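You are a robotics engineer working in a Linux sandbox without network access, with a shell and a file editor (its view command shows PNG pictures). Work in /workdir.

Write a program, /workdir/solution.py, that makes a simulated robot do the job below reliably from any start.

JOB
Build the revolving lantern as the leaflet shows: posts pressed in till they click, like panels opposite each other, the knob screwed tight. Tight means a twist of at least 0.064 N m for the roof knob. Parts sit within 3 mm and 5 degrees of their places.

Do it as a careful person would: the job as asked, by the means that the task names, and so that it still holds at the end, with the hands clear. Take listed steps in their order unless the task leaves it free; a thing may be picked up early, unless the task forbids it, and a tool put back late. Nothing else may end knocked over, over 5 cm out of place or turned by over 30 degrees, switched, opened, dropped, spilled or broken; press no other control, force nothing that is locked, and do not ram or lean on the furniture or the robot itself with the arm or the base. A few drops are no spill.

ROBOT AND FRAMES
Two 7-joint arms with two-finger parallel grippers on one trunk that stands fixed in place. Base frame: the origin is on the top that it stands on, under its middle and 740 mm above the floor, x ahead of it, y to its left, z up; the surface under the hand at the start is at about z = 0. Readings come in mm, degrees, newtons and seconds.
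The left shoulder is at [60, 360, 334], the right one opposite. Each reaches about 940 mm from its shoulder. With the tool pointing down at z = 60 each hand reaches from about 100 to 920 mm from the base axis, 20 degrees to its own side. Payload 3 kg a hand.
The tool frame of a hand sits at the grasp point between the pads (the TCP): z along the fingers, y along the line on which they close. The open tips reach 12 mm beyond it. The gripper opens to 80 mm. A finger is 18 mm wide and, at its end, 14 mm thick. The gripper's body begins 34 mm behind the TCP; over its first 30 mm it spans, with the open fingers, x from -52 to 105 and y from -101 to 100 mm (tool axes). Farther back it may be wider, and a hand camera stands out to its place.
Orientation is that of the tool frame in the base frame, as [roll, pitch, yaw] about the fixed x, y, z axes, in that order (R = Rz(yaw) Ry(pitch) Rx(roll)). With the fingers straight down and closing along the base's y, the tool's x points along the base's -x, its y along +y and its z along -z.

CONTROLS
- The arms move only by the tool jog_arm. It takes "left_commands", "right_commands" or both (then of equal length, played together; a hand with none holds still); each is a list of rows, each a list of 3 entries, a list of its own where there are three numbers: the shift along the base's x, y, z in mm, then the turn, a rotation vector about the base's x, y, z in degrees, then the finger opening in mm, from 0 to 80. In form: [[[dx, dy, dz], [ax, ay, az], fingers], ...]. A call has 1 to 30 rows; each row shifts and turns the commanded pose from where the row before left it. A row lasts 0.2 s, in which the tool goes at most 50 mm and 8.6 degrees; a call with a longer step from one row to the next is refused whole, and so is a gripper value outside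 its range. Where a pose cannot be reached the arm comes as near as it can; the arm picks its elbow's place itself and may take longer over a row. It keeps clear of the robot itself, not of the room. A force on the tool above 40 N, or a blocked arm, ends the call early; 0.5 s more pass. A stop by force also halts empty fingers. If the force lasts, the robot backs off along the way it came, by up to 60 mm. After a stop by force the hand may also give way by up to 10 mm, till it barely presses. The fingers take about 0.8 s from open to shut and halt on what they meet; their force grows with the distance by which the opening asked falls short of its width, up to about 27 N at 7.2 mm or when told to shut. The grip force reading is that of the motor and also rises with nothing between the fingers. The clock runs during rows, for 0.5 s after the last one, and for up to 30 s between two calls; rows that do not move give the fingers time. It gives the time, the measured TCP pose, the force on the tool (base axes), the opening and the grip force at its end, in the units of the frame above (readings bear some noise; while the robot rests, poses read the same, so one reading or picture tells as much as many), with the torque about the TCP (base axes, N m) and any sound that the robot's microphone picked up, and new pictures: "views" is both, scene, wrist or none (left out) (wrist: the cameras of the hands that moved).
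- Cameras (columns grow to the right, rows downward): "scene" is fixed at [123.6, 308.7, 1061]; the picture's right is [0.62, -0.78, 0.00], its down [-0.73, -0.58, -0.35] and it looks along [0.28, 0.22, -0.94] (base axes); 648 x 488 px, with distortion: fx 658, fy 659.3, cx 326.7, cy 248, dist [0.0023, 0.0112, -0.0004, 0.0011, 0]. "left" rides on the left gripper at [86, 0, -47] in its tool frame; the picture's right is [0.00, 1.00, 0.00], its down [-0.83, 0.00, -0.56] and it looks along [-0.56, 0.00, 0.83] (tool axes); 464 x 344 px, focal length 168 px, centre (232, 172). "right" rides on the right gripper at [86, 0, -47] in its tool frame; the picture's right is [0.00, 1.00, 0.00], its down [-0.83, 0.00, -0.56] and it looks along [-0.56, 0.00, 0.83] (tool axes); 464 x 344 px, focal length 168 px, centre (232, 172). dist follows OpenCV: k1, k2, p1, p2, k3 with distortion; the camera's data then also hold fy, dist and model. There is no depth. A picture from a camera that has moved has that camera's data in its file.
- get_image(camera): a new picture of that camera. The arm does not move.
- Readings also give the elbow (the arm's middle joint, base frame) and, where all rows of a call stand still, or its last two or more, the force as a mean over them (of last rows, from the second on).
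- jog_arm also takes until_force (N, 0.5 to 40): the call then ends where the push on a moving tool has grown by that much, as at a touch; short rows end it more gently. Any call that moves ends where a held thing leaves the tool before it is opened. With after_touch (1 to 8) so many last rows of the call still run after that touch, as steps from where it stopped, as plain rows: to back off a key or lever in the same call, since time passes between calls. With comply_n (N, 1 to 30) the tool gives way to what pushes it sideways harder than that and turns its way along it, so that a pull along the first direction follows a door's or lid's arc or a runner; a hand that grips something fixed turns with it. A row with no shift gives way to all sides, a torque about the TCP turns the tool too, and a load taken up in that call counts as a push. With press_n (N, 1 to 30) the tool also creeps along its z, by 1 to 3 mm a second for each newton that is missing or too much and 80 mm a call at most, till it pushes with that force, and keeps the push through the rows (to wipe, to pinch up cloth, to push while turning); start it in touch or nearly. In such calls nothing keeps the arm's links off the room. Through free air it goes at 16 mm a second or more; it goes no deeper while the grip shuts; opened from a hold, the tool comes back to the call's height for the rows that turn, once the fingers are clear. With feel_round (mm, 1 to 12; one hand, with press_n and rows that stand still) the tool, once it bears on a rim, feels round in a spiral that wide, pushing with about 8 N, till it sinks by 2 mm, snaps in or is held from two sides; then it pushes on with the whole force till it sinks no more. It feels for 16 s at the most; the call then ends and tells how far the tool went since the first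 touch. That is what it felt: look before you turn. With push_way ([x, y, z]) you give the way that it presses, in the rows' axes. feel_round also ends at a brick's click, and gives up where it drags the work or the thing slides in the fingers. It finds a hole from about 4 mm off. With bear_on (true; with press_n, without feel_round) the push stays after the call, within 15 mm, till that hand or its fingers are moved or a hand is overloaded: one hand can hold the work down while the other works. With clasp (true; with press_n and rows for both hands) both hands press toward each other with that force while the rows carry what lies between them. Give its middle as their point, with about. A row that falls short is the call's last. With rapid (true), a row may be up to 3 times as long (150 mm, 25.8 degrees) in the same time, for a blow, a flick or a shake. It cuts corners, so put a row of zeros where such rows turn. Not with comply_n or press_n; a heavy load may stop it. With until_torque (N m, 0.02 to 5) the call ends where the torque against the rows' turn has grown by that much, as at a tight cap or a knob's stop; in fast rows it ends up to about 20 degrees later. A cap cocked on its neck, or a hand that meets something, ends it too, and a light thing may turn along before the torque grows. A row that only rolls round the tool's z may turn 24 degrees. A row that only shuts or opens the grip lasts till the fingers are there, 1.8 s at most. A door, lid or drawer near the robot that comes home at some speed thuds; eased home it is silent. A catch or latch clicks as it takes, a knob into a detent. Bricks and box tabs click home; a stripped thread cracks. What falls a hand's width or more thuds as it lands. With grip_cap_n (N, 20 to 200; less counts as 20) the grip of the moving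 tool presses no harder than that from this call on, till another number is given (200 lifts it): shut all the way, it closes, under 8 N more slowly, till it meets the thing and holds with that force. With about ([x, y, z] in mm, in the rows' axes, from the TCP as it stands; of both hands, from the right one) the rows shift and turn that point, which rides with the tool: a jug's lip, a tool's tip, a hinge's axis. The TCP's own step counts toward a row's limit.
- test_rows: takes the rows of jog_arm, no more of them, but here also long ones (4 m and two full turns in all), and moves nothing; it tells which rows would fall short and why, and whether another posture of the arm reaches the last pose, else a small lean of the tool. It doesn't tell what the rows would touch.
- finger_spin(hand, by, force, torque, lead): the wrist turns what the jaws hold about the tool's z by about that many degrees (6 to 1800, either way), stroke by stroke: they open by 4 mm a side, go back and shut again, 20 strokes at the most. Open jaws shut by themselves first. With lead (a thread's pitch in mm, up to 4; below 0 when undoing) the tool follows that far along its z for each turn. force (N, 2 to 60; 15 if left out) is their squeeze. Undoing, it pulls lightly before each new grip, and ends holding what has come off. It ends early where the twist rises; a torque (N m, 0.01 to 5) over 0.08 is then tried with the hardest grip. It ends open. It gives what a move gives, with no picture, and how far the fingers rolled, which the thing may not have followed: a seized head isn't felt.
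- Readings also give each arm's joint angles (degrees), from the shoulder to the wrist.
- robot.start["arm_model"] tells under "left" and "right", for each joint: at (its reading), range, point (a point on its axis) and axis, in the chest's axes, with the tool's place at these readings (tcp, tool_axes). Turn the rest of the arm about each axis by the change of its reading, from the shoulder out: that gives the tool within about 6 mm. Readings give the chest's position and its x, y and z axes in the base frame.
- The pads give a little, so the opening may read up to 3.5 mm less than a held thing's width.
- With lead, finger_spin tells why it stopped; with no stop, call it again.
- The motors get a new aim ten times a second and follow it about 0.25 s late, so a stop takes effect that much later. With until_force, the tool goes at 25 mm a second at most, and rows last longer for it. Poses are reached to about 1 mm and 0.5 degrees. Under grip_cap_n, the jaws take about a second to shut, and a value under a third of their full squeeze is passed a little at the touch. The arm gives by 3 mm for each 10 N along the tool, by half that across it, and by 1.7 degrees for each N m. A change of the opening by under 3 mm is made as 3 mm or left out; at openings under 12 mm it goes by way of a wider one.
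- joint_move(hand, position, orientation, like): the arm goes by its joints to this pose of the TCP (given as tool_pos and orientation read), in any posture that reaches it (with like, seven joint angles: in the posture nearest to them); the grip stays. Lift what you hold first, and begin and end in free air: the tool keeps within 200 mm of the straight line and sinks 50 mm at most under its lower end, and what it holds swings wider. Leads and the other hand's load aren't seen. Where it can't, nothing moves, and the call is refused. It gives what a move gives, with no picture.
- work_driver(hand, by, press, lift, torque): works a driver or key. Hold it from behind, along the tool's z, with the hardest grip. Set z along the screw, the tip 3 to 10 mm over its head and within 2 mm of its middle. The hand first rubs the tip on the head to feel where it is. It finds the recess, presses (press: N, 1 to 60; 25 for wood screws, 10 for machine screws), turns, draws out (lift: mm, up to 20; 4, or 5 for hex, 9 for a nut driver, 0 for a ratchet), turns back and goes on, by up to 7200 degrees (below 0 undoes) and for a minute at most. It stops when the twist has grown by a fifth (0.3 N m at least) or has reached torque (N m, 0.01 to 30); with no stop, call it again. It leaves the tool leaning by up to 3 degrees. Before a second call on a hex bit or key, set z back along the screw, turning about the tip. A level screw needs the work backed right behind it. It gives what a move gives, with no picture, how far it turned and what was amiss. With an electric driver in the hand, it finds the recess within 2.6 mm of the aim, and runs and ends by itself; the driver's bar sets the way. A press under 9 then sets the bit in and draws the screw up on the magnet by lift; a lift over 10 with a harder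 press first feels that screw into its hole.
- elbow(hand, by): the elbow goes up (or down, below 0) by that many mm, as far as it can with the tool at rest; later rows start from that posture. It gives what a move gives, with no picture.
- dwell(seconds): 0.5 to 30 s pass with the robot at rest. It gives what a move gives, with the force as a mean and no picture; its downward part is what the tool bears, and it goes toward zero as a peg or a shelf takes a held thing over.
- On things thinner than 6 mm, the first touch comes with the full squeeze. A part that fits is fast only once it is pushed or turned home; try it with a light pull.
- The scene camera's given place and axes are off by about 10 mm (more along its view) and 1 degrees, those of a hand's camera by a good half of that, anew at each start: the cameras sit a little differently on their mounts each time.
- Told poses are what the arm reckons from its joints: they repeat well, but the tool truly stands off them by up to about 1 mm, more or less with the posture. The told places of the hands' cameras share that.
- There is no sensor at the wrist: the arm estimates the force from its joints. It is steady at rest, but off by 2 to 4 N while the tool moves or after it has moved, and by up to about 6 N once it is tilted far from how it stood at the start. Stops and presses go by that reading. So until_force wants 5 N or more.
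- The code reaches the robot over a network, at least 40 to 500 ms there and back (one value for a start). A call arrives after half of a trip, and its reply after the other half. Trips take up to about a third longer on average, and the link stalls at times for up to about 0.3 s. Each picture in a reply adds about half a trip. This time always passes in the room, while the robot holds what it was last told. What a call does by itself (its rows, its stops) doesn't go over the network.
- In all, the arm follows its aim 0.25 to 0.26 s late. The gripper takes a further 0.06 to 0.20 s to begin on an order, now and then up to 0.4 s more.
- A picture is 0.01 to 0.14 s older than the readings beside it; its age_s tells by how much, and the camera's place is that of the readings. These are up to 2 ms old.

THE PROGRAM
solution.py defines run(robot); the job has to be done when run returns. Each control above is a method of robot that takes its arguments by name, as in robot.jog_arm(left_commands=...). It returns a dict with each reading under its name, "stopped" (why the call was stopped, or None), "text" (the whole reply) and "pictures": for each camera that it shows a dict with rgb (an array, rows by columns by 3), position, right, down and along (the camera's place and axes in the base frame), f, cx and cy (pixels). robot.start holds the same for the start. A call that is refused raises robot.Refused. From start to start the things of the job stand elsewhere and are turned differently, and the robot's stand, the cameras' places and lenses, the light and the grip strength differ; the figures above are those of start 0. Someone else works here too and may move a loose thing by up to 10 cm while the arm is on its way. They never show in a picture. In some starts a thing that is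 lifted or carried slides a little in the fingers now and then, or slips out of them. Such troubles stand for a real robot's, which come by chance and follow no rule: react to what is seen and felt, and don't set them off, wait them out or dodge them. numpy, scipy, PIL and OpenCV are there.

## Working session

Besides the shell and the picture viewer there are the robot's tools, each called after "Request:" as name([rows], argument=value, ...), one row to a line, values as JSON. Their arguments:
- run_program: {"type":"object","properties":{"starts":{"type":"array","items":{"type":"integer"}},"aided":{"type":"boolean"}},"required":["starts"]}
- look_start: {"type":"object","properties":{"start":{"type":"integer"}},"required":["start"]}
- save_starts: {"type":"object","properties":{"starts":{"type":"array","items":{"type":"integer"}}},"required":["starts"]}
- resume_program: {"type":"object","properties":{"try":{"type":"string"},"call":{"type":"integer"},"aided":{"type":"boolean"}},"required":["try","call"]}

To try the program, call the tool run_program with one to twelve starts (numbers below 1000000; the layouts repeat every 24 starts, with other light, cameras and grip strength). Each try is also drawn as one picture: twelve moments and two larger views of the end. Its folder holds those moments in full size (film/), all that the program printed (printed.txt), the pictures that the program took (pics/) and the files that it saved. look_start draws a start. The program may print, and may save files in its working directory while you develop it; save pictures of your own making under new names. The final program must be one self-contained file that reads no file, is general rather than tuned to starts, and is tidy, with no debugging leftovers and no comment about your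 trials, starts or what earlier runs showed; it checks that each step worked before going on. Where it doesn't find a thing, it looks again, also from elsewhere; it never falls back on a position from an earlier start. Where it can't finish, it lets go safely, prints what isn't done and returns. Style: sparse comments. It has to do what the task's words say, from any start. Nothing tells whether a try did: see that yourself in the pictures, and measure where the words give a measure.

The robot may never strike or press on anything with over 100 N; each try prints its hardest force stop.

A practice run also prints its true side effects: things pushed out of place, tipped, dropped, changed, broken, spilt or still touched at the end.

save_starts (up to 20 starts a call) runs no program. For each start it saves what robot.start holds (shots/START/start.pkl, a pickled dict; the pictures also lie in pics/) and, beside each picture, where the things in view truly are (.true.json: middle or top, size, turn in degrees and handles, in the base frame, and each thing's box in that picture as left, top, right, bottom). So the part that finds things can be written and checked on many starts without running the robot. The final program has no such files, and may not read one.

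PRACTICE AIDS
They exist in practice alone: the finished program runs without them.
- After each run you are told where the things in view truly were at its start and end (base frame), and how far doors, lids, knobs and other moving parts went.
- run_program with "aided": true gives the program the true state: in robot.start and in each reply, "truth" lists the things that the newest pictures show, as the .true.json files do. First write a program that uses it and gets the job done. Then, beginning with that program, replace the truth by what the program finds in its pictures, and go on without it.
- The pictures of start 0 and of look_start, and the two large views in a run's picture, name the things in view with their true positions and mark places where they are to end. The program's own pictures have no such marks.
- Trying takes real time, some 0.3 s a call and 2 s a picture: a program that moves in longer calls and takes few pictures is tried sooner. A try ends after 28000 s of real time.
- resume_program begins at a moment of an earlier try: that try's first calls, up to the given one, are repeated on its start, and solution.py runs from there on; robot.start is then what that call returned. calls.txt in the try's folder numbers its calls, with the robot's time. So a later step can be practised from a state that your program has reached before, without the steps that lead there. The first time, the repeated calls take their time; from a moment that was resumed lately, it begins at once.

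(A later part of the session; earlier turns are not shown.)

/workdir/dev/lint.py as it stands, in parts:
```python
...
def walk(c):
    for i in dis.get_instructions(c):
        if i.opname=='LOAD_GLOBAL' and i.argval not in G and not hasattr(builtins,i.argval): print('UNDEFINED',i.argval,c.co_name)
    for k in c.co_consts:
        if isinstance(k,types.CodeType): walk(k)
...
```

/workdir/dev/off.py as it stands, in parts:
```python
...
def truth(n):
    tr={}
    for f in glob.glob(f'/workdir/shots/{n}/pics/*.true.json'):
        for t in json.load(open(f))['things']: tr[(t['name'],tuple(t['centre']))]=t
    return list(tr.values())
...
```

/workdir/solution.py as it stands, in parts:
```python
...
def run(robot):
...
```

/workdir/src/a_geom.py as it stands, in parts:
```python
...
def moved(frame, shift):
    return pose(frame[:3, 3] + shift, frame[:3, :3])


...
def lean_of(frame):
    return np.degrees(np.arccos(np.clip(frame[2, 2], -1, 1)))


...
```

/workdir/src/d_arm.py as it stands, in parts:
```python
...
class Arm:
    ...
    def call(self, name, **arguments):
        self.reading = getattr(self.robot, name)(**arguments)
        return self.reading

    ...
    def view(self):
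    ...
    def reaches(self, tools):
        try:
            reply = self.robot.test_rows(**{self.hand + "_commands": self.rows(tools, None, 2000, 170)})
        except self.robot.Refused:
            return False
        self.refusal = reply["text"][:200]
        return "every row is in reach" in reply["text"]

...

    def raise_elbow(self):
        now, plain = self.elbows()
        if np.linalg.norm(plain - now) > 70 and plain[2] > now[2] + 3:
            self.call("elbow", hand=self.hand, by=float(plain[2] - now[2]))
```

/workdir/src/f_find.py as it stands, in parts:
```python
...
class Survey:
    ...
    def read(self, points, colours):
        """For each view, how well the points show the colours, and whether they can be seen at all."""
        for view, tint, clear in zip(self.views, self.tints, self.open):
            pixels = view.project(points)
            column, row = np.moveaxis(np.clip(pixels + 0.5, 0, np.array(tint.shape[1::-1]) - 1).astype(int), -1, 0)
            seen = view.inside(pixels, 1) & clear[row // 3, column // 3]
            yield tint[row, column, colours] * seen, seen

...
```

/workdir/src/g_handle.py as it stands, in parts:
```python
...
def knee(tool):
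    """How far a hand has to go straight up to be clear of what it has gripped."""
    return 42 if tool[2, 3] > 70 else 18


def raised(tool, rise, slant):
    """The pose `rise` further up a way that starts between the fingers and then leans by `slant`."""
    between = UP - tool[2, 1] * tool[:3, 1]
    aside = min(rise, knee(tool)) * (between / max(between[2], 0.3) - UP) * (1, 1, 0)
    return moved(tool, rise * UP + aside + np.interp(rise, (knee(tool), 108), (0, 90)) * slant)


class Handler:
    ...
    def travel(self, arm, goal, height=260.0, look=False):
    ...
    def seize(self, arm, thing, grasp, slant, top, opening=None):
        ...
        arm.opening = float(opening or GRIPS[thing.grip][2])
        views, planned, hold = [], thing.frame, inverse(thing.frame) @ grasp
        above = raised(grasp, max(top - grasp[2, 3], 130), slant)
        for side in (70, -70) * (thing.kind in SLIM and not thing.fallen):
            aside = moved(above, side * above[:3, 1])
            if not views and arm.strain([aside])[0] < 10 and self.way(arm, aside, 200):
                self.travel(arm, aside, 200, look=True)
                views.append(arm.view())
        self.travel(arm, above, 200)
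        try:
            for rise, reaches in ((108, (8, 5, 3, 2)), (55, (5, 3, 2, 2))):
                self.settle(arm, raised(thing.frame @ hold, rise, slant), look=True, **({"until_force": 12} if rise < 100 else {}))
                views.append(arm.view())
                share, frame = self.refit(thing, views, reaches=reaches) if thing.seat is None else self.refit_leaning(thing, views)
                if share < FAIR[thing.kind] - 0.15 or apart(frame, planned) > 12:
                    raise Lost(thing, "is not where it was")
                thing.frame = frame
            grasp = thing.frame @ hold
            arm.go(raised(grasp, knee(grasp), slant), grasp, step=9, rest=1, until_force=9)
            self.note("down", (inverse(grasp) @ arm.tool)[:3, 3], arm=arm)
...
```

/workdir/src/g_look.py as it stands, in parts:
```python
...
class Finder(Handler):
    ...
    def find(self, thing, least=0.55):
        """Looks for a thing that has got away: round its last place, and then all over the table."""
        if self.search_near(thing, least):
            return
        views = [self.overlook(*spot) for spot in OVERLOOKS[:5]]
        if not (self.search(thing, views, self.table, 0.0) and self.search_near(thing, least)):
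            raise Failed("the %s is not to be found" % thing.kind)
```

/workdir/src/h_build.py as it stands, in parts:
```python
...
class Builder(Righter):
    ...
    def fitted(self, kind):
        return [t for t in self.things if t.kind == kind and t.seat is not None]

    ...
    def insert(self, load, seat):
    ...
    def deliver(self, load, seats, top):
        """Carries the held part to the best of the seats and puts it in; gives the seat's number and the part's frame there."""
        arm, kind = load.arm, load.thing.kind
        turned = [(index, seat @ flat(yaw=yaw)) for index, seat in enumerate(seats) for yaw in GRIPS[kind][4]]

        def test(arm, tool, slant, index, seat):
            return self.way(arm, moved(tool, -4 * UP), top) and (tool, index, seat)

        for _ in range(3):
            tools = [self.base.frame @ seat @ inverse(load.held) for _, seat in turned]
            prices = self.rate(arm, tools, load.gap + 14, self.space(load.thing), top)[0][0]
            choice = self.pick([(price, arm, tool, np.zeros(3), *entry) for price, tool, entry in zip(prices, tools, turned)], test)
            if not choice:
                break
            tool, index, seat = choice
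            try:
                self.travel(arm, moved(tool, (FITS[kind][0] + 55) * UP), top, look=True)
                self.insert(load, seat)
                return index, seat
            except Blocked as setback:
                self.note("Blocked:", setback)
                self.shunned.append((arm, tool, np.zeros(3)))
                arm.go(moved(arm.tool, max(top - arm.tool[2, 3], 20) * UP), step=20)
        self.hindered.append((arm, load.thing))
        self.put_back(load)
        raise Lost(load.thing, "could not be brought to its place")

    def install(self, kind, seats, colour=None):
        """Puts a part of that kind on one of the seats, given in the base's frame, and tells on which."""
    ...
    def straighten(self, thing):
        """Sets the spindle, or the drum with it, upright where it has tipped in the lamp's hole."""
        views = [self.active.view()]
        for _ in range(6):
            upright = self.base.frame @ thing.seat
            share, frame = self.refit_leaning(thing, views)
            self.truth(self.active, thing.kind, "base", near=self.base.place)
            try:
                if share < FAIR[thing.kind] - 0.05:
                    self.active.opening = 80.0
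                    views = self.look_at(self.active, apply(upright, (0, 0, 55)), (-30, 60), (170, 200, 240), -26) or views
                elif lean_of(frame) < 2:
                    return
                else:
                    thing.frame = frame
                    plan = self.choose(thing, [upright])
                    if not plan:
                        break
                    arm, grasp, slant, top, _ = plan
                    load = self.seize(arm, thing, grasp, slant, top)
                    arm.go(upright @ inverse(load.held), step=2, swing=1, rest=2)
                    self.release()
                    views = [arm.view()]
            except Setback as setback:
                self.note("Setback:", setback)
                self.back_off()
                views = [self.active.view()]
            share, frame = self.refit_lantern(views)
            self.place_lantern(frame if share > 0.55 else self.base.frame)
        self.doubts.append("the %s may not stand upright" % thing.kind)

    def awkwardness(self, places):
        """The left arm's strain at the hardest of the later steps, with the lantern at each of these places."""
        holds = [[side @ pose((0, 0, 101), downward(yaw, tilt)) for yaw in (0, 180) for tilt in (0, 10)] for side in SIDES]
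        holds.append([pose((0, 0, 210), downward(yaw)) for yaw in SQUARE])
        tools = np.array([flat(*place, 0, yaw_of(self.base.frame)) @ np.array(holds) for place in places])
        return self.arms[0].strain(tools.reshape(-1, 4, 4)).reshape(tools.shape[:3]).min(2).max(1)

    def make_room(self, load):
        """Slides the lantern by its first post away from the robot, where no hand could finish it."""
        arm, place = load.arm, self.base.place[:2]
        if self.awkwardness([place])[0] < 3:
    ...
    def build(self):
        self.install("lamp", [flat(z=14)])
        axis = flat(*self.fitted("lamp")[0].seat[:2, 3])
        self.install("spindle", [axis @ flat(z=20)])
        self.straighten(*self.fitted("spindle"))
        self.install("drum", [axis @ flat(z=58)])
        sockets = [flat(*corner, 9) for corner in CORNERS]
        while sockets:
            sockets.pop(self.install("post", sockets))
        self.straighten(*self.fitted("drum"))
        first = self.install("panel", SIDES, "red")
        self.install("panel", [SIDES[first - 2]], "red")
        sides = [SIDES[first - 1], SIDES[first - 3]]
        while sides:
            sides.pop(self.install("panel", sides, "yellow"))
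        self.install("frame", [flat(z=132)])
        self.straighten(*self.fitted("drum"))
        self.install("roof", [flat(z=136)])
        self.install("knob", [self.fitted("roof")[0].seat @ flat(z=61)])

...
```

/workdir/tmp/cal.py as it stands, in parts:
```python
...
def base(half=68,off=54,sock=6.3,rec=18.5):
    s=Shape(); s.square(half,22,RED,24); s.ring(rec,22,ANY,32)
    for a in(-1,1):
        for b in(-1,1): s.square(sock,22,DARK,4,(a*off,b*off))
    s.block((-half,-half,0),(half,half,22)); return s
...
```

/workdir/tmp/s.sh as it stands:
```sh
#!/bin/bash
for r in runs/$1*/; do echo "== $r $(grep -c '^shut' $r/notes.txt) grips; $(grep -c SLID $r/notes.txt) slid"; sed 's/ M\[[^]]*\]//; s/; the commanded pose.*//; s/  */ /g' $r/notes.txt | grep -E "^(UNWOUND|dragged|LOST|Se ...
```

View /workdir/runs/040_start8/film.png

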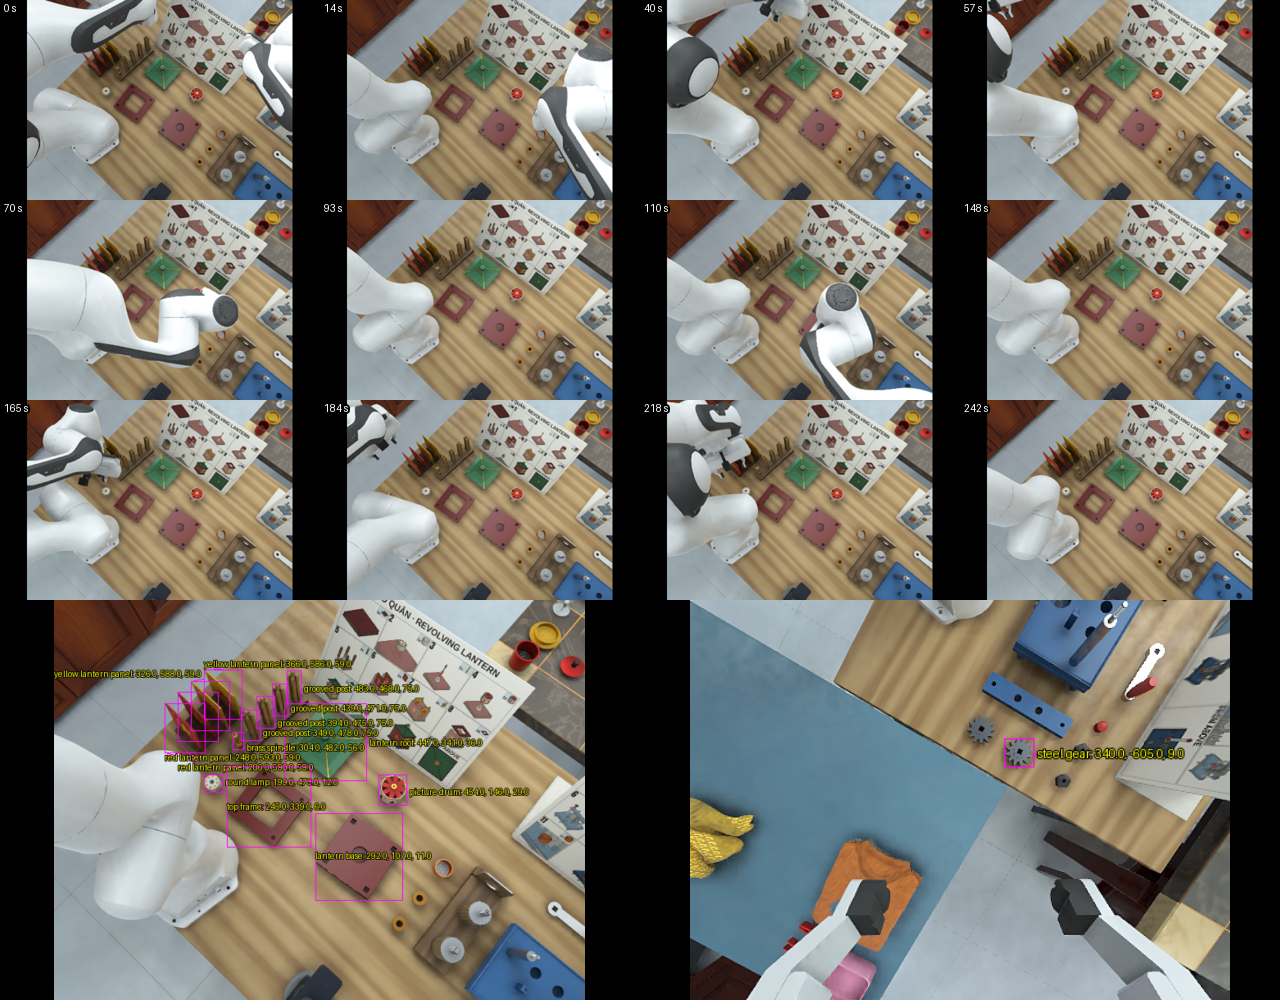

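```bash
cd /workdir; awk '$2>140 && $2<171' runs/040_start8/calls.txt | awk '{printf "%s %s %s; ",$1,$2,$4}'; echo; grep -E "^(short|posture)" runs/040_start8/notes.txt | tail -8 | cut -c1-420; grep -E "^(==|  no)" runs/040_start8/notes.txt | cut -c1-170; grep -h "^short\|BUMP" runs/040_start46/notes.txt | cut -c1-300; grep -h -E "40 N|too great|force stop|stopped" runs/040_start46/notes.txt | grep -v "as much as was asked" | cut -c1-330
```

```text
57 145.5 jog_arm; 58 148.3 jog_arm; 59 149.3 jog_arm; 60 149.6 test_rows; 61 149.8 test_rows; 62 150.0 test_rows; 63 155.7 jog_arm; 64 156.6 elbow; 65 157.7 jog_arm; 66 159.2 jog_arm; 67 160.2 jog_arm; 68 161.1 jog_arm; 69 162.0 jog_arm; 70 163.5 jog_arm; 71 165.3 jog_arm; 72 167.3 jog_arm; 73 170.2 joint_move; 74 170.4 test_rows; 75 170.6 test_rows; 
posture left 50.35 [-94.  13. -61. 104.   8. 100.  -8.] [-150.    7.    0.  104.   -0.  100.   -0.]
short l t162 [202.5 474.3 124.3] F[-0.8 -0.3 -0.9] M[-0.05, 0.09, 0.07] gap 51.6/0 left hand out of reach, approached as far as the arm can: row 1 (row 1: the arm would meet the robot's body; short by 23.0 mm and 0.0 degrees)
posture left 204.53 [  5. -52. -51. 173. -36.  80.  24.] [-36. -38.   0. 175.  -3.  68.  -5.]
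posture left 36.58 [ -52.  -30.  -13.  164.   -2.   56. -152.] [ -64.  -30.    0.  164.    6.   57. -158.]
short l t203 [194.6 510.2  86.9] F[-0.8  0.7  2.9] M[0.07, -0.38, 0.16] gap 51.6/0 stopped in row 4 (left hand): the force on the tool changed by as much as was asked; the commanded pose now lies on the row's line, as far along as the tool got
posture left 272.42 [-101.  -63.   56.  166.   30.   82.  -64.] [-50. -40.   0. 167. -11.  73. -25.]
posture left 45.69 [ -50.  -34.  -14.  163.   -3.   61. -151.] [ -64.  -33.    0.  163.    6.   61. -158.]
posture left 19.18 [-119.    8.  -32.  103.    3.  100.   -3.] [-150.    7.    0.  103.   -0.  100.    0.]
== left 11.47 tilt 25 yaw -150 [0. 0.] 
== left 12.60 tilt 22 yaw -160 [-0.21  0.87] 
shut l t918 [219.8  47.6  13.2] F[-0.3 -0.1  0. ] M[-0.14, -0.16, -0.04] gap 25.0/40 stopped in row 1 (left hand): the force on the tool passed its limit at 40 N (the readings are from after the stop); the commanded pose is now the measured one
spin l t1108 [ 199.6 -161.4  215.1] F[-2.2  0.8 -0.7] M[-0.15, -0.27, 0.11] gap 38.5/0 fingers rolled: 246.0 | strokes: 4 | stopped: the twist at the wrist rose to the torque asked for
spin l t1120 [ 200.  -161.1  215. ] F[-1.6  0.2  0.8] M[-0.13, -0.21, -0.05] gap 38.6/0 fingers rolled: 2.0 | strokes: 2 | stopped: the twist at the wrist rose to the torque asked for
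```

```bash
cd /workdir; python3 - <<'E'
def sub(f,a,b):
    s=open(f).read(); assert s.count(a)==1,(f,a,s.count(a)); open(f,'w').write(s.replace(a,b))
sub('src/d_arm.py','''    def raise_elbow(self):''','''    def make_way(self, tools):
        """Shifts the elbow until the poses can be reached."""
        for by in (-25.0, -35.0, 60.0):
            if self.reaches(tools):
                return
            with contextlib.suppress(self.robot.Refused):
                self.call("elbow", hand=self.hand, by=by)

    def raise_elbow(self):''')
sub('src/g_handle.py','''        self.travel(arm, above, 200)
        try:
''','''        self.travel(arm, above, 200)
        arm.make_way([raised(grasp, rise, slant) for rise in (108, 80, 55, knee(grasp), 0)])
        try:
''')
H='src/h_build.py'
sub(H,'''top, look=True)
                self.insert(load, seat)''','''top, look=True)
                arm.make_way([moved(tool, -4 * UP)])
                self.insert(load, seat)''')
sub(H,'''        """Sets the spindle, or the drum with it, upright where it has tipped in the lamp's hole."""
        views = [self.active.view()]
''','''        """Sets the spindle, or the drum with it, upright where it has tipped in the lamp's hole; false if it is gone."""
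        views, best = [self.active.view()], 0.0
''')
sub(H,'''            self.truth(self.active, thing.kind, "base", near=self.base.place)
            try:''','''            best = max(best, share)
            self.truth(self.active, thing.kind, "base", near=self.base.place)
            try:''')
sub(H,'''                elif lean_of(frame) < 2:
                    return
''','''                elif lean_of(frame) < 2:
                    return True
''')
sub(H,'''        self.doubts.append("the %s may not stand upright" % thing.kind)
''','''        self.doubts.append("the %s may not stand upright" % thing.kind)
        return best > FAIR[thing.kind] - 0.15

    def keep_drum(self):
        """Makes sure that the drum is still on its spindle, and puts it back there if it is not."""
        drum, = self.fitted("drum")
        if not self.straighten(drum):
            seat, drum.seat, drum.grip = drum.seat, None, "drum"
            self.find(drum)
            self.straighten(*self.fitted("spindle"))
            self.install("drum", [seat])
''')
sub(H,'''        self.straighten(*self.fitted("drum"))
        first =''','''        self.keep_drum()
        first =''')
E
cat > fin <<'E'
#!/usr/bin/env python3
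import ast,glob,subprocess,sys
src=''.join(open(f).read() for f in sorted(glob.glob('/workdir/src/[a-i]_*.py')))
lines=src.split('\n'); drop=set()
for n in ast.walk(ast.parse(src)):
    if isinstance(n,ast.Expr) and isinstance(n.value,ast.Call) and isinstance(n.value.func,ast.Attribute) and n.value.func.attr in('note','truth','check') and getattr(n.value.func.value,'id','')=='self':
        drop|=set(range(n.lineno,n.end_lineno+1))
    elif isinstance(n,ast.Assign) and isinstance(n.targets[0],ast.Attribute) and n.targets[0].attr in('refusal','last'):
        drop|=set(range(n.lineno,n.end_lineno+1))
    elif isinstance(n,ast.FunctionDef) and n.name=='note':
        drop|=set(range(n.lineno,n.end_lineno+2))
out='\n'.join(l for i,l in enumerate(lines,1) if i not in drop)
ast.parse(out); dst=sys.argv[1] if len(sys.argv)>1 else '/workdir/solution.py'
open(dst,'w').write(out); subprocess.run(['python3','/workdir/dev/lint.py',dst]); print(out.count('\n'),'lines')
E
chmod +x fin; ./fin tmp/final.py; grep -n -E "truth|note\(|refusal|\.last" tmp/final.py; cat dev/lint.py; python3 -m pyflakes tmp/final.py 2>&1 | head; ./mk e9
```

```text
2163 lines
import sys,dis,builtins,runpy,types,ast,re
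src=open(sys.argv[1]).read(); G=runpy.run_path(sys.argv[1])
def walk(c):
    for i in dis.get_instructions(c):
        if i.opname=='LOAD_GLOBAL' and i.argval not in G and not hasattr(builtins,i.argval): print('UNDEFINED',i.argval,c.co_name)
    for k in c.co_consts:
        if isinstance(k,types.CodeType): walk(k)
walk(compile(src,'s','exec'))
defs=set(re.findall(r'def (\w+)',src))|set(re.findall(r'\.(\w+)(?=[\w\., ]* = )',src))|set(re.findall(r'^    (\w+) ?=',src,re.M))
for n in ast.walk(ast.parse(src)):
    if isinstance(n,ast.Attribute) and isinstance(n.value,ast.Name) and n.value.id in('self','arm','load','thing','builder') and n.attr not in defs and not n.attr.isupper(): print('ATTR?',n.value.id,n.attr,n.lineno)
python3.13: No module named pyflakes
```

Request:
run_program(starts=[6,8,14,15,16,17,19,22,23], aided=true)

```text
start 6: the program ran to its end; ended at 1502 s after 653 calls; force stops 0; side effects: none; picture: runs/044_start6/film.png
truly, at the start (base frame, mm): lantern base middle [306.0, -74.0, 11.0], turned -85.0 degrees; red lantern panel middle [462.0, 373.0, 59.0], turned -86.0 degrees; yellow lantern panel middle [542.0, 378.0, 59.0], turned -86.0 degrees; red lantern panel middle [502.0, 376.0, 59.0], turned -86.0 degrees; yellow lantern panel middle [582.0, 381.0, 59.0], turned -86.0 degrees; round lamp middle [257.0, 339.0, 12.0], turned -40.0 degrees; brass spindle middle [248.0, 265.0, 56.0], turned -97.0 degrees; picture drum middle [472.0, -116.0, 29.0], turned 94.0 degrees; top frame middle [189.0, 113.0, 6.0], turned -110.0 degrees; lantern roof middle [426.0, 95.0, 36.0], turned -90.0 degrees; grooved post middle [427.0, 244.0, 75.0], turned -97.0 degrees; grooved post middle [382.0, 249.0, 75.0], turned -97.0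 degrees; grooved post middle [338.0, 254.0, 75.0], turned -97.0 degrees; grooved post middle [293.0, 259.0, 75.0], turned -97.0 degrees; roof knob middle [281.0, 429.0, 13.0], turned -29.0 degrees; lantern leaflet middle [643.0, 93.0, 133.0], turned -93.0 degrees
truly, at the end (base frame, mm): lantern base middle [307.0, -74.0, 11.0], turned -84.0 degrees; red lantern panel middle [302.0, -20.0, 76.0], turned -174.0 degrees; top frame middle [308.0, -73.0, 138.0], turned -84.0 degrees; lantern roof middle [308.0, -73.0, 172.0], turned 8.0 degrees; grooved post middle [248.0, -26.0, 78.0], turned -84.0 degrees; grooved post middle [259.0, -133.0, 78.0], turned 96.0 degrees; grooved post middle [355.0, -15.0, 78.0], turned -174.0 degrees; roof knob middle [308.0, -73.0, 215.0], turned 140.0 degrees; steel gear middle [340.0, -805.0, 9.0], turned -81.0 degrees; steel gear middle [245.0, -805.0, 9.0], turned -90.0 degrees; bridge plate middle [305.0, -710.0, 6.0], turned 0.0 degrees; mill bed middle [301.0, -535.0, 84.0], turned -90.0 degrees; end cap middle [465.0, -670.0, 8.0], turned -90.0 degrees; mill crank middle [480.0, -533.0, 31.0], turned -90.0 degrees

start 8: the program ran to its end; ended at 1093 s after 618 calls; force stops 0; side effects: none; picture: runs/044_start8/film.png
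truly, at the start (base frame, mm): lantern base middle [292.0, 107.0, 11.0], turned 95.0 degrees; red lantern panel middle [246.0, 593.0, 59.0], turned -93.0 degrees; yellow lantern panel middle [326.0, 588.0, 59.0], turned -93.0 degrees; red lantern panel middle [286.0, 590.0, 59.0], turned -93.0 degrees; yellow lantern panel middle [366.0, 586.0, 59.0], turned -93.0 degrees; round lamp middle [199.0, 473.0, 12.0], turned 167.0 degrees; brass spindle middle [304.0, 482.0, 56.0], turned -94.0 degrees; picture drum middle [454.0, 146.0, 29.0], turned 160.0 degrees; top frame middle [245.0, 339.0, 6.0], turned 5.0 degrees; lantern roof middle [447.0, 341.0, 36.0], turned -89.0 degrees; grooved post middle [483.0, 468.0, 75.0], turned -94.0 degrees; grooved post middle [439.0, 471.0, 75.0], turned -94.0 degrees; grooved post middle [394.0, 475.0, 75.0], turned -94.0 degrees; grooved post middle [349.0, 478.0, 75.0], turned -94.0 degrees; lantern leaflet middle [635.0, 261.0, 133.0], turned -88.0 degrees; feed guide middle [421.0, -145.0, 46.0], turned -90.0 degrees
truly, at the end (base frame, mm): lantern base middle [399.0, 141.0, 11.0], turned 97.0 degrees; red lantern panel middle [392.0, 194.0, 76.0], turned -173.0 degrees; yellow lantern panel middle [344.0, 135.0, 90.0], turned 97.0 degrees; red lantern panel middle [406.0, 87.0, 76.0], turned -173.0 degrees; yellow lantern panel middle [452.0, 148.0, 76.0], turned 98.0 degrees; round lamp middle [399.0, 140.0, 26.0], turned 29.0 degrees; brass spindle middle [324.0, 130.0, 29.0], turned 103.0 degrees; picture drum middle [293.0, 129.0, 27.0], turned 95.0 degrees; top frame middle [399.0, 142.0, 144.0], turned 7.0 degrees; lantern roof middle [447.0, 341.0, 36.0], turned -89.0 degrees; grooved post middle [459.0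, 95.0, 78.0], turned -82.0 degrees; grooved post middle [352.0, 81.0, 78.0], turned -82.0 degrees; grooved post middle [338.0, 188.0, 78.0], turned -173.0 degrees; grooved post middle [445.0, 202.0, 78.0], turned -172.0 degrees; steel gear middle [340.0, -605.0, 9.0], turned -81.0 degrees; steel gear middle [245.0, -605.0, 9.0], turned -90.0 degrees

start 14: the program ran to its end; ended at 1517 s after 838 calls; force stops 0; side effects: none; picture: runs/044_start14/film.png
truly, at the start (base frame, mm): lantern base middle [216.0, 210.0, 11.0], turned -136.0 degrees; red lantern panel middle [415.0, 691.0, 59.0], turned -102.0 degrees; yellow lantern panel middle [493.0, 673.0, 59.0], turned -102.0 degrees; red lantern panel middle [454.0, 682.0, 59.0], turned -102.0 degrees; yellow lantern panel middle [532.0, 665.0, 59.0], turned -102.0 degrees; round lamp middle [156.0, 655.0, 12.0], turned 98.0 degrees; brass spindle middle [171.0, 573.0, 56.0], turned -89.0 degrees; picture drum middle [429.0, 146.0, 29.0], turned -67.0 degrees; top frame middle [268.0, 440.0, 6.0], turned 169.0 degrees; lantern roof middle [440.0, 380.0, 36.0], turned -178.0 degrees; grooved post middle [351.0, 576.0, 75.0], turned -89.0 degrees; grooved post middle [306.0, 575.0, 75.0], turned -89.0 degrees; grooved post middle [261.0, 574.0, 75.0], turned -89.0 degrees; grooved post middle [216.0, 574.0, 75.0], turned -89.0 degrees; roof knob middle [490.0, 513.0, 13.0], turned -102.0 degrees; feed guide middle [421.0, -45.0, 46.0], turned -90.0 degrees
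truly, at the end (base frame, mm): lantern base middle [389.0, 186.0, 11.0], turned -135.0 degrees; red lantern panel middle [351.0, 224.0, 76.0], turned 45.0 degrees; top frame middle [389.0, 186.0, 138.0], turned 134.0 degrees; lantern roof middle [389.0, 186.0, 172.0], turned 135.0 degrees; grooved post middle [389.0, 262.0, 78.0], turned -136.0 degrees; grooved post middle [313.0, 186.0, 78.0], turned 135.0 degrees; grooved post middle [388.0, 109.0, 78.0], turned 135.0 degrees; roof knob middle [389.0, 186.0, 215.0], turned 130.0 degrees; steel gear middle [340.0, -505.0, 9.0], turned -81.0 degrees; steel gear middle [245.0, -505.0, 9.0], turned -90.0 degrees

start 15: the program ran to its end; ended at 281 s after 118 calls; force stops 0; side effects: none; picture: runs/044_start15/film.png
truly, at the start (base frame, mm): lantern base middle [261.0, 185.0, 11.0], turned -43.0 degrees; red lantern panel middle [352.0, 675.0, 59.0], turned -90.0 degrees; yellow lantern panel middle [432.0, 675.0, 59.0], turned -90.0 degrees; red lantern panel middle [392.0, 675.0, 59.0], turned -90.0 degrees; yellow lantern panel middle [472.0, 675.0, 59.0], turned -90.0 degrees; round lamp middle [549.0, 682.0, 12.0], turned 122.0 degrees; brass spindle middle [213.0, 554.0, 56.0], turned -87.0 degrees; picture drum middle [417.0, 193.0, 29.0], turned 48.0 degrees; top frame middle [244.0, 396.0, 6.0], turned 12.0 degrees; lantern roof middle [420.0, 395.0, 36.0], turned 81.0 degrees; grooved post middle [392.0, 562.0, 75.0], turned -87.0 degrees; grooved post middle [347.0, 560.0, 75.0], turned -87.0 degrees; grooved post middle [302.0, 558.0, 75.0], turned -87.0 degrees; grooved post middle [258.0, 556.0, 75.0], turned -87.0 degrees; roof knob middle [184.0, 617.0, 13.0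], turned 11.0 degrees; feed guide middle [421.0, -45.0, 46.0], turned -90.0 degrees
truly, at the end (base frame, mm): lantern base middle [261.0, 185.0, 11.0], turned -43.0 degrees; red lantern panel middle [352.0, 675.0, 59.0], turned -90.0 degrees; yellow lantern panel middle [432.0, 675.0, 59.0], turned -90.0 degrees; red lantern panel middle [392.0, 675.0, 59.0], turned -90.0 degrees; yellow lantern panel middle [472.0, 675.0, 59.0], turned -90.0 degrees; round lamp middle [549.0, 682.0, 12.0], turned 122.0 degrees; brass spindle middle [213.0, 554.0, 56.0], turned -87.0 degrees; picture drum middle [417.0, 193.0, 29.0], turned 48.0 degrees; top frame middle [244.0, 396.0, 6.0], turned 12.0 degrees; lantern roof middle [420.0, 395.0, 36.0], turned 81.0 degrees; grooved post middle [392.0, 562.0, 75.0], turned -87.0 degrees; grooved post middle [347.0, 560.0, 75.0], turned -87.0 degrees; grooved post middle [302.0, 558.0, 75.0], turned -87.0 degrees; grooved post middle [258.0, 556.0, 75.0], turned -87.0 degrees; roof knob middle [184.0, 617.0, 13.0], turned 11.0 degrees; steel gear middle [340.0, -505.0, 9.0], turned -81.0 degrees

start 16: the program ran to its end; ended at 1251 s after 592 calls; force stops 0; side effects: none; picture: runs/044_start16/film.png
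truly, at the start (base frame, mm): lantern base middle [239.0, -10.0, 11.0], turned -177.0 degrees; red lantern panel middle [342.0, 462.0, 59.0], turned -83.0 degrees; yellow lantern panel middle [421.0, 472.0, 59.0], turned -83.0 degrees; red lantern panel middle [381.0, 467.0, 59.0], turned -83.0 degrees; yellow lantern panel middle [461.0, 477.0, 59.0], turned -83.0 degrees; round lamp middle [175.0, 441.0, 12.0], turned 62.0 degrees; brass spindle middle [242.0, 332.0, 56.0], turned -91.0 degrees; picture drum middle [486.0, -84.0, 29.0], turned 133.0 degrees; top frame middle [234.0, 177.0, 6.0], turned -92.0 degrees; lantern roof middle [451.0, 140.0, 36.0], turned 101.0 degrees; grooved post middle [422.0, 330.0, 75.0], turned -91.0 degrees; grooved post middle [377.0, 331.0, 75.0], turned -91.0 degrees; grooved post middle [332.0, 331.0, 75.0], turned -91.0 degrees; grooved post middle [287.0, 332.0, 75.0], turned -91.0 degrees; roof knob middle [87.0, 198.0, 13.0], turned 106.0 degrees; lantern leaflet middle [654.0, 111.0, 133.0], turned -89.0 degrees
truly, at the end (base frame, mm): lantern base middle [239.0, -9.0, 11.0], turned -178.0 degrees; top frame middle [238.0, -8.0, 138.0], turned -87.0 degrees; lantern roof middle [238.0, -8.0, 172.0], turned -176.0 degrees; grooved post middle [291.0, 47.0, 78.0], turned -87.0 degrees; roof knob middle [238.0, -8.0, 215.0], turned -135.0 degrees; steel gear middle [340.0, -705.0, 9.0], turned -81.0 degrees; steel gear middle [245.0, -705.0, 9.0], turned -90.0 degrees; bridge plate middle [305.0, -610.0, 6.0], turned 0.0 degrees; end cap middle [465.0, -570.0, 8.0], turned -90.0 degrees

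start 17: the program ran to its end; ended at 1243 s after 584 calls; force stops 2, the hardest at 71 N; side effects: none; picture: runs/044_start17/film.png
truly, at the start (base frame, mm): lantern base middle [226.0, -84.0, 11.0], turned 166.0 degrees; red lantern panel middle [402.0, 401.0, 59.0], turned -92.0 degrees; yellow lantern panel middle [482.0, 398.0, 59.0], turned -92.0 degrees; red lantern panel middle [442.0, 399.0, 59.0], turned -92.0 degrees; yellow lantern panel middle [522.0, 396.0, 59.0], turned -92.0 degrees; round lamp middle [260.0, 371.0, 12.0], turned -59.0 degrees; brass spindle middle [240.0, 260.0, 56.0], turned -90.0 degrees; picture drum middle [409.0, -96.0, 29.0], turned -122.0 degrees; top frame middle [250.0, 121.0, 6.0], turned -123.0 degrees; lantern roof middle [451.0, 79.0, 36.0], turned -89.0 degrees; grooved post middle [420.0, 260.0, 75.0], turned -90.0 degrees; grooved post middle [375.0, 260.0, 75.0], turned -90.0 degrees; grooved post middle [330.0, 260.0, 75.0], turned -90.0 degrees; grooved post middle [285.0, 260.0, 75.0], turned -90.0 degrees; roof knob middle [503.0, 221.0, 13.0], turned -81.0 degrees; lantern leaflet middle [650.0, 117.0, 133.0], turned -89.0 degrees
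truly, at the end (base frame, mm): lantern base middle [226.0, -84.0, 11.0], turned 166.0 degrees; red lantern panel middle [174.0, -70.0, 76.0], turned -104.0 degrees; top frame middle [226.0, -84.0, 138.0], turned -105.0 degrees; lantern roof middle [226.0, -84.0, 172.0], turned 75.0 degrees; grooved post middle [187.0, -18.0, 78.0], turned -104.0 degrees; grooved post middle [161.0, -123.0, 78.0], turned -104.0 degrees; roof knob middle [226.0, -84.0, 215.0], turned 102.0 degrees; steel gear middle [340.0, -805.0, 9.0], turned -81.0 degrees; steel gear middle [245.0, -805.0, 9.0], turned -90.0 degrees; bridge plate middle [305.0, -710.0, 6.0], turned 0.0 degrees; mill bed middle [301.0, -535.0, 84.0], turned -90.0 degrees; end cap middle [465.0, -670.0, 8.0], turned -90.0 degrees; mill crank middle [480.0, -533.0, 31.0], turned -90.0 degrees

start 19: the program ran to its end; ended at 1297 s after 754 calls; force stops 0; side effects: none; picture: runs/044_start19/film.png
truly, at the start (base frame, mm): lantern base middle [232.0, 201.0, 11.0], turned 107.0 degrees; red lantern panel middle [244.0, 703.0, 59.0], turned -94.0 degrees; yellow lantern panel middle [324.0, 698.0, 59.0], turned -94.0 degrees; red lantern panel middle [284.0, 701.0, 59.0], turned -94.0 degrees; yellow lantern panel middle [364.0, 695.0, 59.0], turned -94.0 degrees; round lamp middle [113.0, 571.0, 12.0], turned -23.0 degrees; brass spindle middle [273.0, 585.0, 56.0], turned -91.0 degrees; picture drum middle [442.0, 223.0, 29.0], turned 71.0 degrees; top frame middle [284.0, 383.0, 6.0], turned -89.0 degrees; lantern roof middle [442.0, 463.0, 36.0], turned 174.0 degrees; grooved post middle [453.0, 582.0, 75.0], turned -91.0 degrees; grooved post middle [408.0, 582.0, 75.0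], turned -91.0 degrees; grooved post middle [363.0, 583.0, 75.0], turned -91.0 degrees; grooved post middle [318.0, 584.0, 75.0], turned -91.0 degrees; roof knob middle [136.0, 509.0, 13.0], turned -164.0 degrees; feed guide middle [421.0, -45.0, 46.0], turned -90.0 degrees
truly, at the end (base frame, mm): lantern base middle [391.0, 180.0, 11.0], turned 107.0 degrees; red lantern panel middle [375.0, 232.0, 76.0], turned -163.0 degrees; top frame middle [390.0, 181.0, 138.0], turned 107.0 degrees; lantern roof middle [389.0, 181.0, 172.0], turned 107.0 degrees; grooved post middle [323.0, 216.0, 78.0], turned -73.0 degrees; grooved post middle [426.0, 248.0, 78.0], turned -163.0 degrees; roof knob middle [389.0, 181.0, 215.0], turned -86.0 degrees; steel gear middle [340.0, -505.0, 9.0], turned -81.0 degrees; steel gear middle [245.0, -505.0, 9.0], turned -90.0 degrees

start 22: the program ran to its end; ended at 1391 s after 2956 calls; force stops 0; side effects: none; picture: runs/044_start22/film.png
truly, at the start (base frame, mm): lantern base middle [199.0, -163.0, 11.0], turned -6.0 degrees; red lantern panel middle [445.0, 248.0, 59.0], turned -77.0 degrees; yellow lantern panel middle [523.0, 266.0, 59.0], turned -77.0 degrees; red lantern panel middle [484.0, 257.0, 59.0], turned -77.0 degrees; yellow lantern panel middle [562.0, 274.0, 59.0], turned -77.0 degrees; round lamp middle [294.0, 300.0, 12.0], turned -159.0 degrees; brass spindle middle [162.0, 234.0, 56.0], turned -93.0 degrees; picture drum middle [481.0, -171.0, 29.0], turned 165.0 degrees; top frame middle [179.0, 65.0, 6.0], turned -37.0 degrees; lantern roof middle [430.0, 28.0, 36.0], turned -91.0 degrees; grooved post middle [342.0, 225.0, 75.0], turned -93.0 degrees; grooved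 post middle [297.0, 228.0, 75.0], turned -93.0 degrees; grooved post middle [252.0, 230.0, 75.0], turned -93.0 degrees; grooved post middle [207.0, 232.0, 75.0], turned -93.0 degrees; roof knob middle [226.0, 323.0, 13.0], turned -6.0 degrees; lantern leaflet middle [644.0, -36.0, 133.0], turned -93.0 degrees
truly, at the end (base frame, mm): lantern base middle [199.0, -163.0, 11.0], turned -6.0 degrees; red lantern panel middle [145.0, -157.0, 76.0], turned -96.0 degrees; yellow lantern panel middle [523.0, 266.0, 59.0], turned -78.0 degrees; red lantern panel middle [253.0, -168.0, 76.0], turned -96.0 degrees; yellow lantern panel middle [205.0, -109.0, 76.0], turned 174.0 degrees; round lamp middle [200.0, -164.0, 26.0], turned 96.0 degrees; picture drum middle [200.0, -164.0, 87.0], turned -71.0 degrees; top frame middle [179.0, 65.0, 6.0], turned -37.0 degrees; lantern roof middle [430.0, 28.0, 36.0], turned -91.0 degrees; grooved post middle [151.0, -104.0, 78.0], turned 174.0 degrees; grooved post middle [247.0, -222.0, 78.0], turned -96.0 degrees; grooved post middle [140.0, -211.0, 78.0], turned -6.0 degrees; grooved post middle [258.0, -115.0, 78.0], turned -96.0 degrees; roof knob middle [226.0, 323.0, 13.0], turned -6.0 degrees; bridge plate middle [305.0, -760.0, 6.0], turned 0.0 degrees; steel gear middle [340.0, -855.0, 9.0], turned -81.0 degrees

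start 23: the program ran to its end; ended at 968 s after 491 calls; force stops 0; side effects: none; picture: runs/044_start23/film.png
truly, at the start (base frame, mm): lantern base middle [207.0, -102.0, 11.0], turned -148.0 degrees; red lantern panel middle [366.0, 345.0, 59.0], turned -88.0 degrees; yellow lantern panel middle [446.0, 348.0, 59.0], turned -88.0 degrees; red lantern panel middle [406.0, 347.0, 59.0], turned -88.0 degrees; yellow lantern panel middle [486.0, 349.0, 59.0], turned -88.0 degrees; round lamp middle [240.0, 413.0, 12.0], turned 122.0 degrees; brass spindle middle [333.0, 242.0, 56.0], turned -95.0 degrees; picture drum middle [422.0, -131.0, 29.0], turned 30.0 degrees; top frame middle [128.0, 109.0, 6.0], turned 174.0 degrees; lantern roof middle [456.0, 100.0, 36.0], turned 76.0 degrees; grooved post middle [513.0, 225.0, 75.0], turned -95.0 degrees; grooved post middle [468.0, 230.0, 75.0], turned -95.0 degrees; grooved post middle [423.0, 234.0, 75.0], turned -95.0 degrees; grooved post middle [378.0, 238.0, 75.0], turned -95.0 degrees; roof knob middle [268.0, 136.0, 13.0], turned 53.0 degrees; lantern leaflet middle [650.0, -7.0, 133.0], turned -89.0 degrees
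truly, at the end (base frame, mm): lantern base middle [207.0, -102.0, 11.0], turned -148.0 degrees; red lantern panel middle [366.0, 345.0, 59.0], turned -88.0 degrees; yellow lantern panel middle [446.0, 348.0, 59.0], turned -88.0 degrees; red lantern panel middle [406.0, 347.0, 59.0], turned -88.0 degrees; yellow lantern panel middle [486.0, 349.0, 59.0], turned -88.0 degrees; round lamp middle [206.0, -102.0, 26.0], turned 155.0 degrees; brass spindle middle [205.0, -102.0, 72.0], turned 141.0 degrees; picture drum middle [516.0, -112.0, 27.0], turned -155.0 degrees; top frame middle [128.0, 109.0, 6.0], turned 174.0 degrees; lantern roof middle [456.0, 100.0, 36.0], turned 76.0 degrees; grooved post middle [513.0, 225.0, 75.0], turned -95.0 degrees; grooved post middle [468.0, 230.0, 75.0], turned -95.0 degrees; grooved post middle [423.0, 234.0, 75.0], turned -95.0 degrees; grooved post middle [378.0, 238.0, 75.0], turned -95.0 degrees; roof knob middle [268.0, 136.0, 13.0], turned 53.0 degrees; steel gear middle [340.0, -805.0, 9.0], turned -81.0 degrees
```

```bash
cd /workdir; bash tmp/s.sh 044 130 | awk '{k=$0; gsub(/[-0-9. ]+/,"",k); if ($1=="==") delete c; c[k]++; if (c[k]<4) print}' | grep -v -E "^(knob 0|UNWOUND|found knob|dragged)" | head -110
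```

```text
== runs/044_start14/ 18 grips; 0 slid
Setback: the post does not sit right
found post [462.99 185.03 77.72] 0.05
Setback: the base is not seen where it was
found base [387.64 187.05 -0.22] 0.00
found post [463.76 185.74 77.64] 0.13
short l t545 [216.5 573. 185.2] F[1. 0.9 0.4] gap 36.2/0 left hand out of reach, approached as far as the arm can: row 1 (row 1: t
Setback: the post could not be reached: the left hand could not get to [216. 574. 169.]
found post [216.14 573.62 74.4 ] 0.31
Setback: the knob could not be reached: the knob is not where it was
DONE
doubts ['a post was not heard to click', 'the drum may not stand upright', 'the drum may not stand upright']
== runs/044_start15/ 0 grips; 0 slid
 OFF round lamp 863
Setback: the lamp could not be reached: the lamp is not where it was
found lamp [ 482.45 -189.3 17.99] 90.00
<run_path>.Failed: the lamp is not to be found
doubts []
== runs/044_start16/ 17 grips; 0 slid
DONE
doubts []
== runs/044_start17/ 16 grips; 1 slid
Setback: the roof could not be reached: the roof is not where it was
found roof [481.43 129.11 0. ] 0.00
DONE
doubts []
== runs/044_start19/ 17 grips; 1 slid
Setback: the panel could not be reached: the panel is not where it was
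found panel [362.82 695.77 5.25] 2.62
Setback: the frame could not be reached: the frame is not where it was
found frame [213.58 348.36 0. ] 0.00
DONE
doubts []
== runs/044_start22/ 10 grips; 0 slid
Setback: there is no way to bring the panel to its place
found panel [519.97 265.19 5.95] 3.69
Setback: there is no way to bring the panel to its place
found panel [519.87 265.17 5.48] 3.76
Setback: there is no way to bring the panel to its place
found panel [519.96 265.24 5.96] 3.70
<run_path>.Failed: the panel could not be fitted: there is no way to bring the panel to its place
doubts []
== runs/044_start23/ 15 grips; 0 slid
MISS spindle 17.96
MISS spindle 17.88
MISS spindle 17.74
LOST drum l t313 [ 423. -130.9 159.6] F[-0.7 2.6 -0.9] gap 50.9/0 stopped in row 4 (left hand): the held thing left the tool
Setback: the drum is not in the fingers
found drum [ 520.74 -134.49 29.54] 178.00
LOST drum l t367 [429.4 -99. 116.8] F[ 0.6 4.3 -1.7] gap 50.9/0 heard: thud | stopped in row 3 (left hand): the held thing left th
Setback: the drum is not in the fingers
found drum [ 401.28 -141.15 29.04] 179.99
found drum [ 429.07 -118.12 27.98] 90.01
LOST drum r t709 [ 430.4 -116.6 190. ] F[-1.1 -1.5 -2.6] gap 50.9/0 heard: thud | stopped in row 5 (right hand): the held thing le
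Setback: the drum is not in the fingers
LOST drum l t771 [506.1 -92.3 26.8] F[0.9 1.8 2.9] gap 50.9/0 
LOST drum l t815 [508. -96. 26.2] F[-0.3 3. 2. ] gap 50.9/0 
LOST drum l t859 [ 509.5 -100.1 26.7] F[ 0.5 2.4 -0.1] gap 50.9/0 
<run_path>.Failed: the drum could not be fitted: the drum is not in the fingers
doubts []
== runs/044_start6/ 16 grips; 2 slid
Setback: the post could not be reached: the post is not where it was
found post [338.39 254.86 74.67] 0.13
Setback: the frame could not be reached: the frame is not where it was
found frame [113.96 117.59 0. ] 0.00
DONE
doubts []
== runs/044_start8/ 15 grips; 3 slid
LOST post l t422 [348.5 479.3 163.8] F[ 0.6 -1.4 -1. ] gap 6.8/35 
Setback: the post is not in the fingers
found post [349.18 478.94 75.43] 0.27
MISS panel 19.93
MISS panel 20.00
MISS panel 19.70
Setback: the frame does not sit right
found frame [389.89 119.88 135.68] 36.47
<run_path>.Failed: the frame is not to be found
doubts ['the drum may not stand upright']
```

```bash
cd /workdir; wc -l src/*.py; ls runs | tail -12; cat tmp/s.sh tmp/n.sh
```

```text
    89 src/a_geom.py
   207 src/b_vision.py
   221 src/c_parts.py
   218 src/d_arm.py
    97 src/e_space.py
   303 src/f_find.py
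   431 src/g_handle.py
   205 src/g_look.py
   119 src/g_right.py
   306 src/h_build.py
    14 src/i_run.py
  2210 total
041_start6
042_start6
043_start6
044_start14
044_start15
044_start16
044_start17
044_start19
044_start22
044_start23
044_start6
044_start8
#!/bin/bash
for r in runs/$1*/; do echo "== $r $(grep -c '^shut' $r/notes.txt) grips; $(grep -c SLID $r/notes.txt) slid"; sed 's/ M\[[^]]*\]//; s/; the commanded pose.*//; s/  */ /g' $r/notes.txt | grep -E "^(UNWOUND|dragged|LOST|Setback|Blocked|BUMP|MISS|JOINT|short|DONE|doubts|found|knob|FORCED|.*Failed:|.*Error| OFF)" | cut -c1-${2:-150}; done
#!/bin/bash
# usage: n.sh run [pattern]
sed 's/stopped in row \([0-9]*\) ([a-z]* hand): the force on the tool changed by as much as was asked; the commanded.*/TOUCH\1/; s/ M\[[^]]*\]//; s/; the commanded pose.*//; s/  */ /g' runs/$1*/notes.txt | grep -E "${2:-.}" | cut -c1-${3:-170}
```

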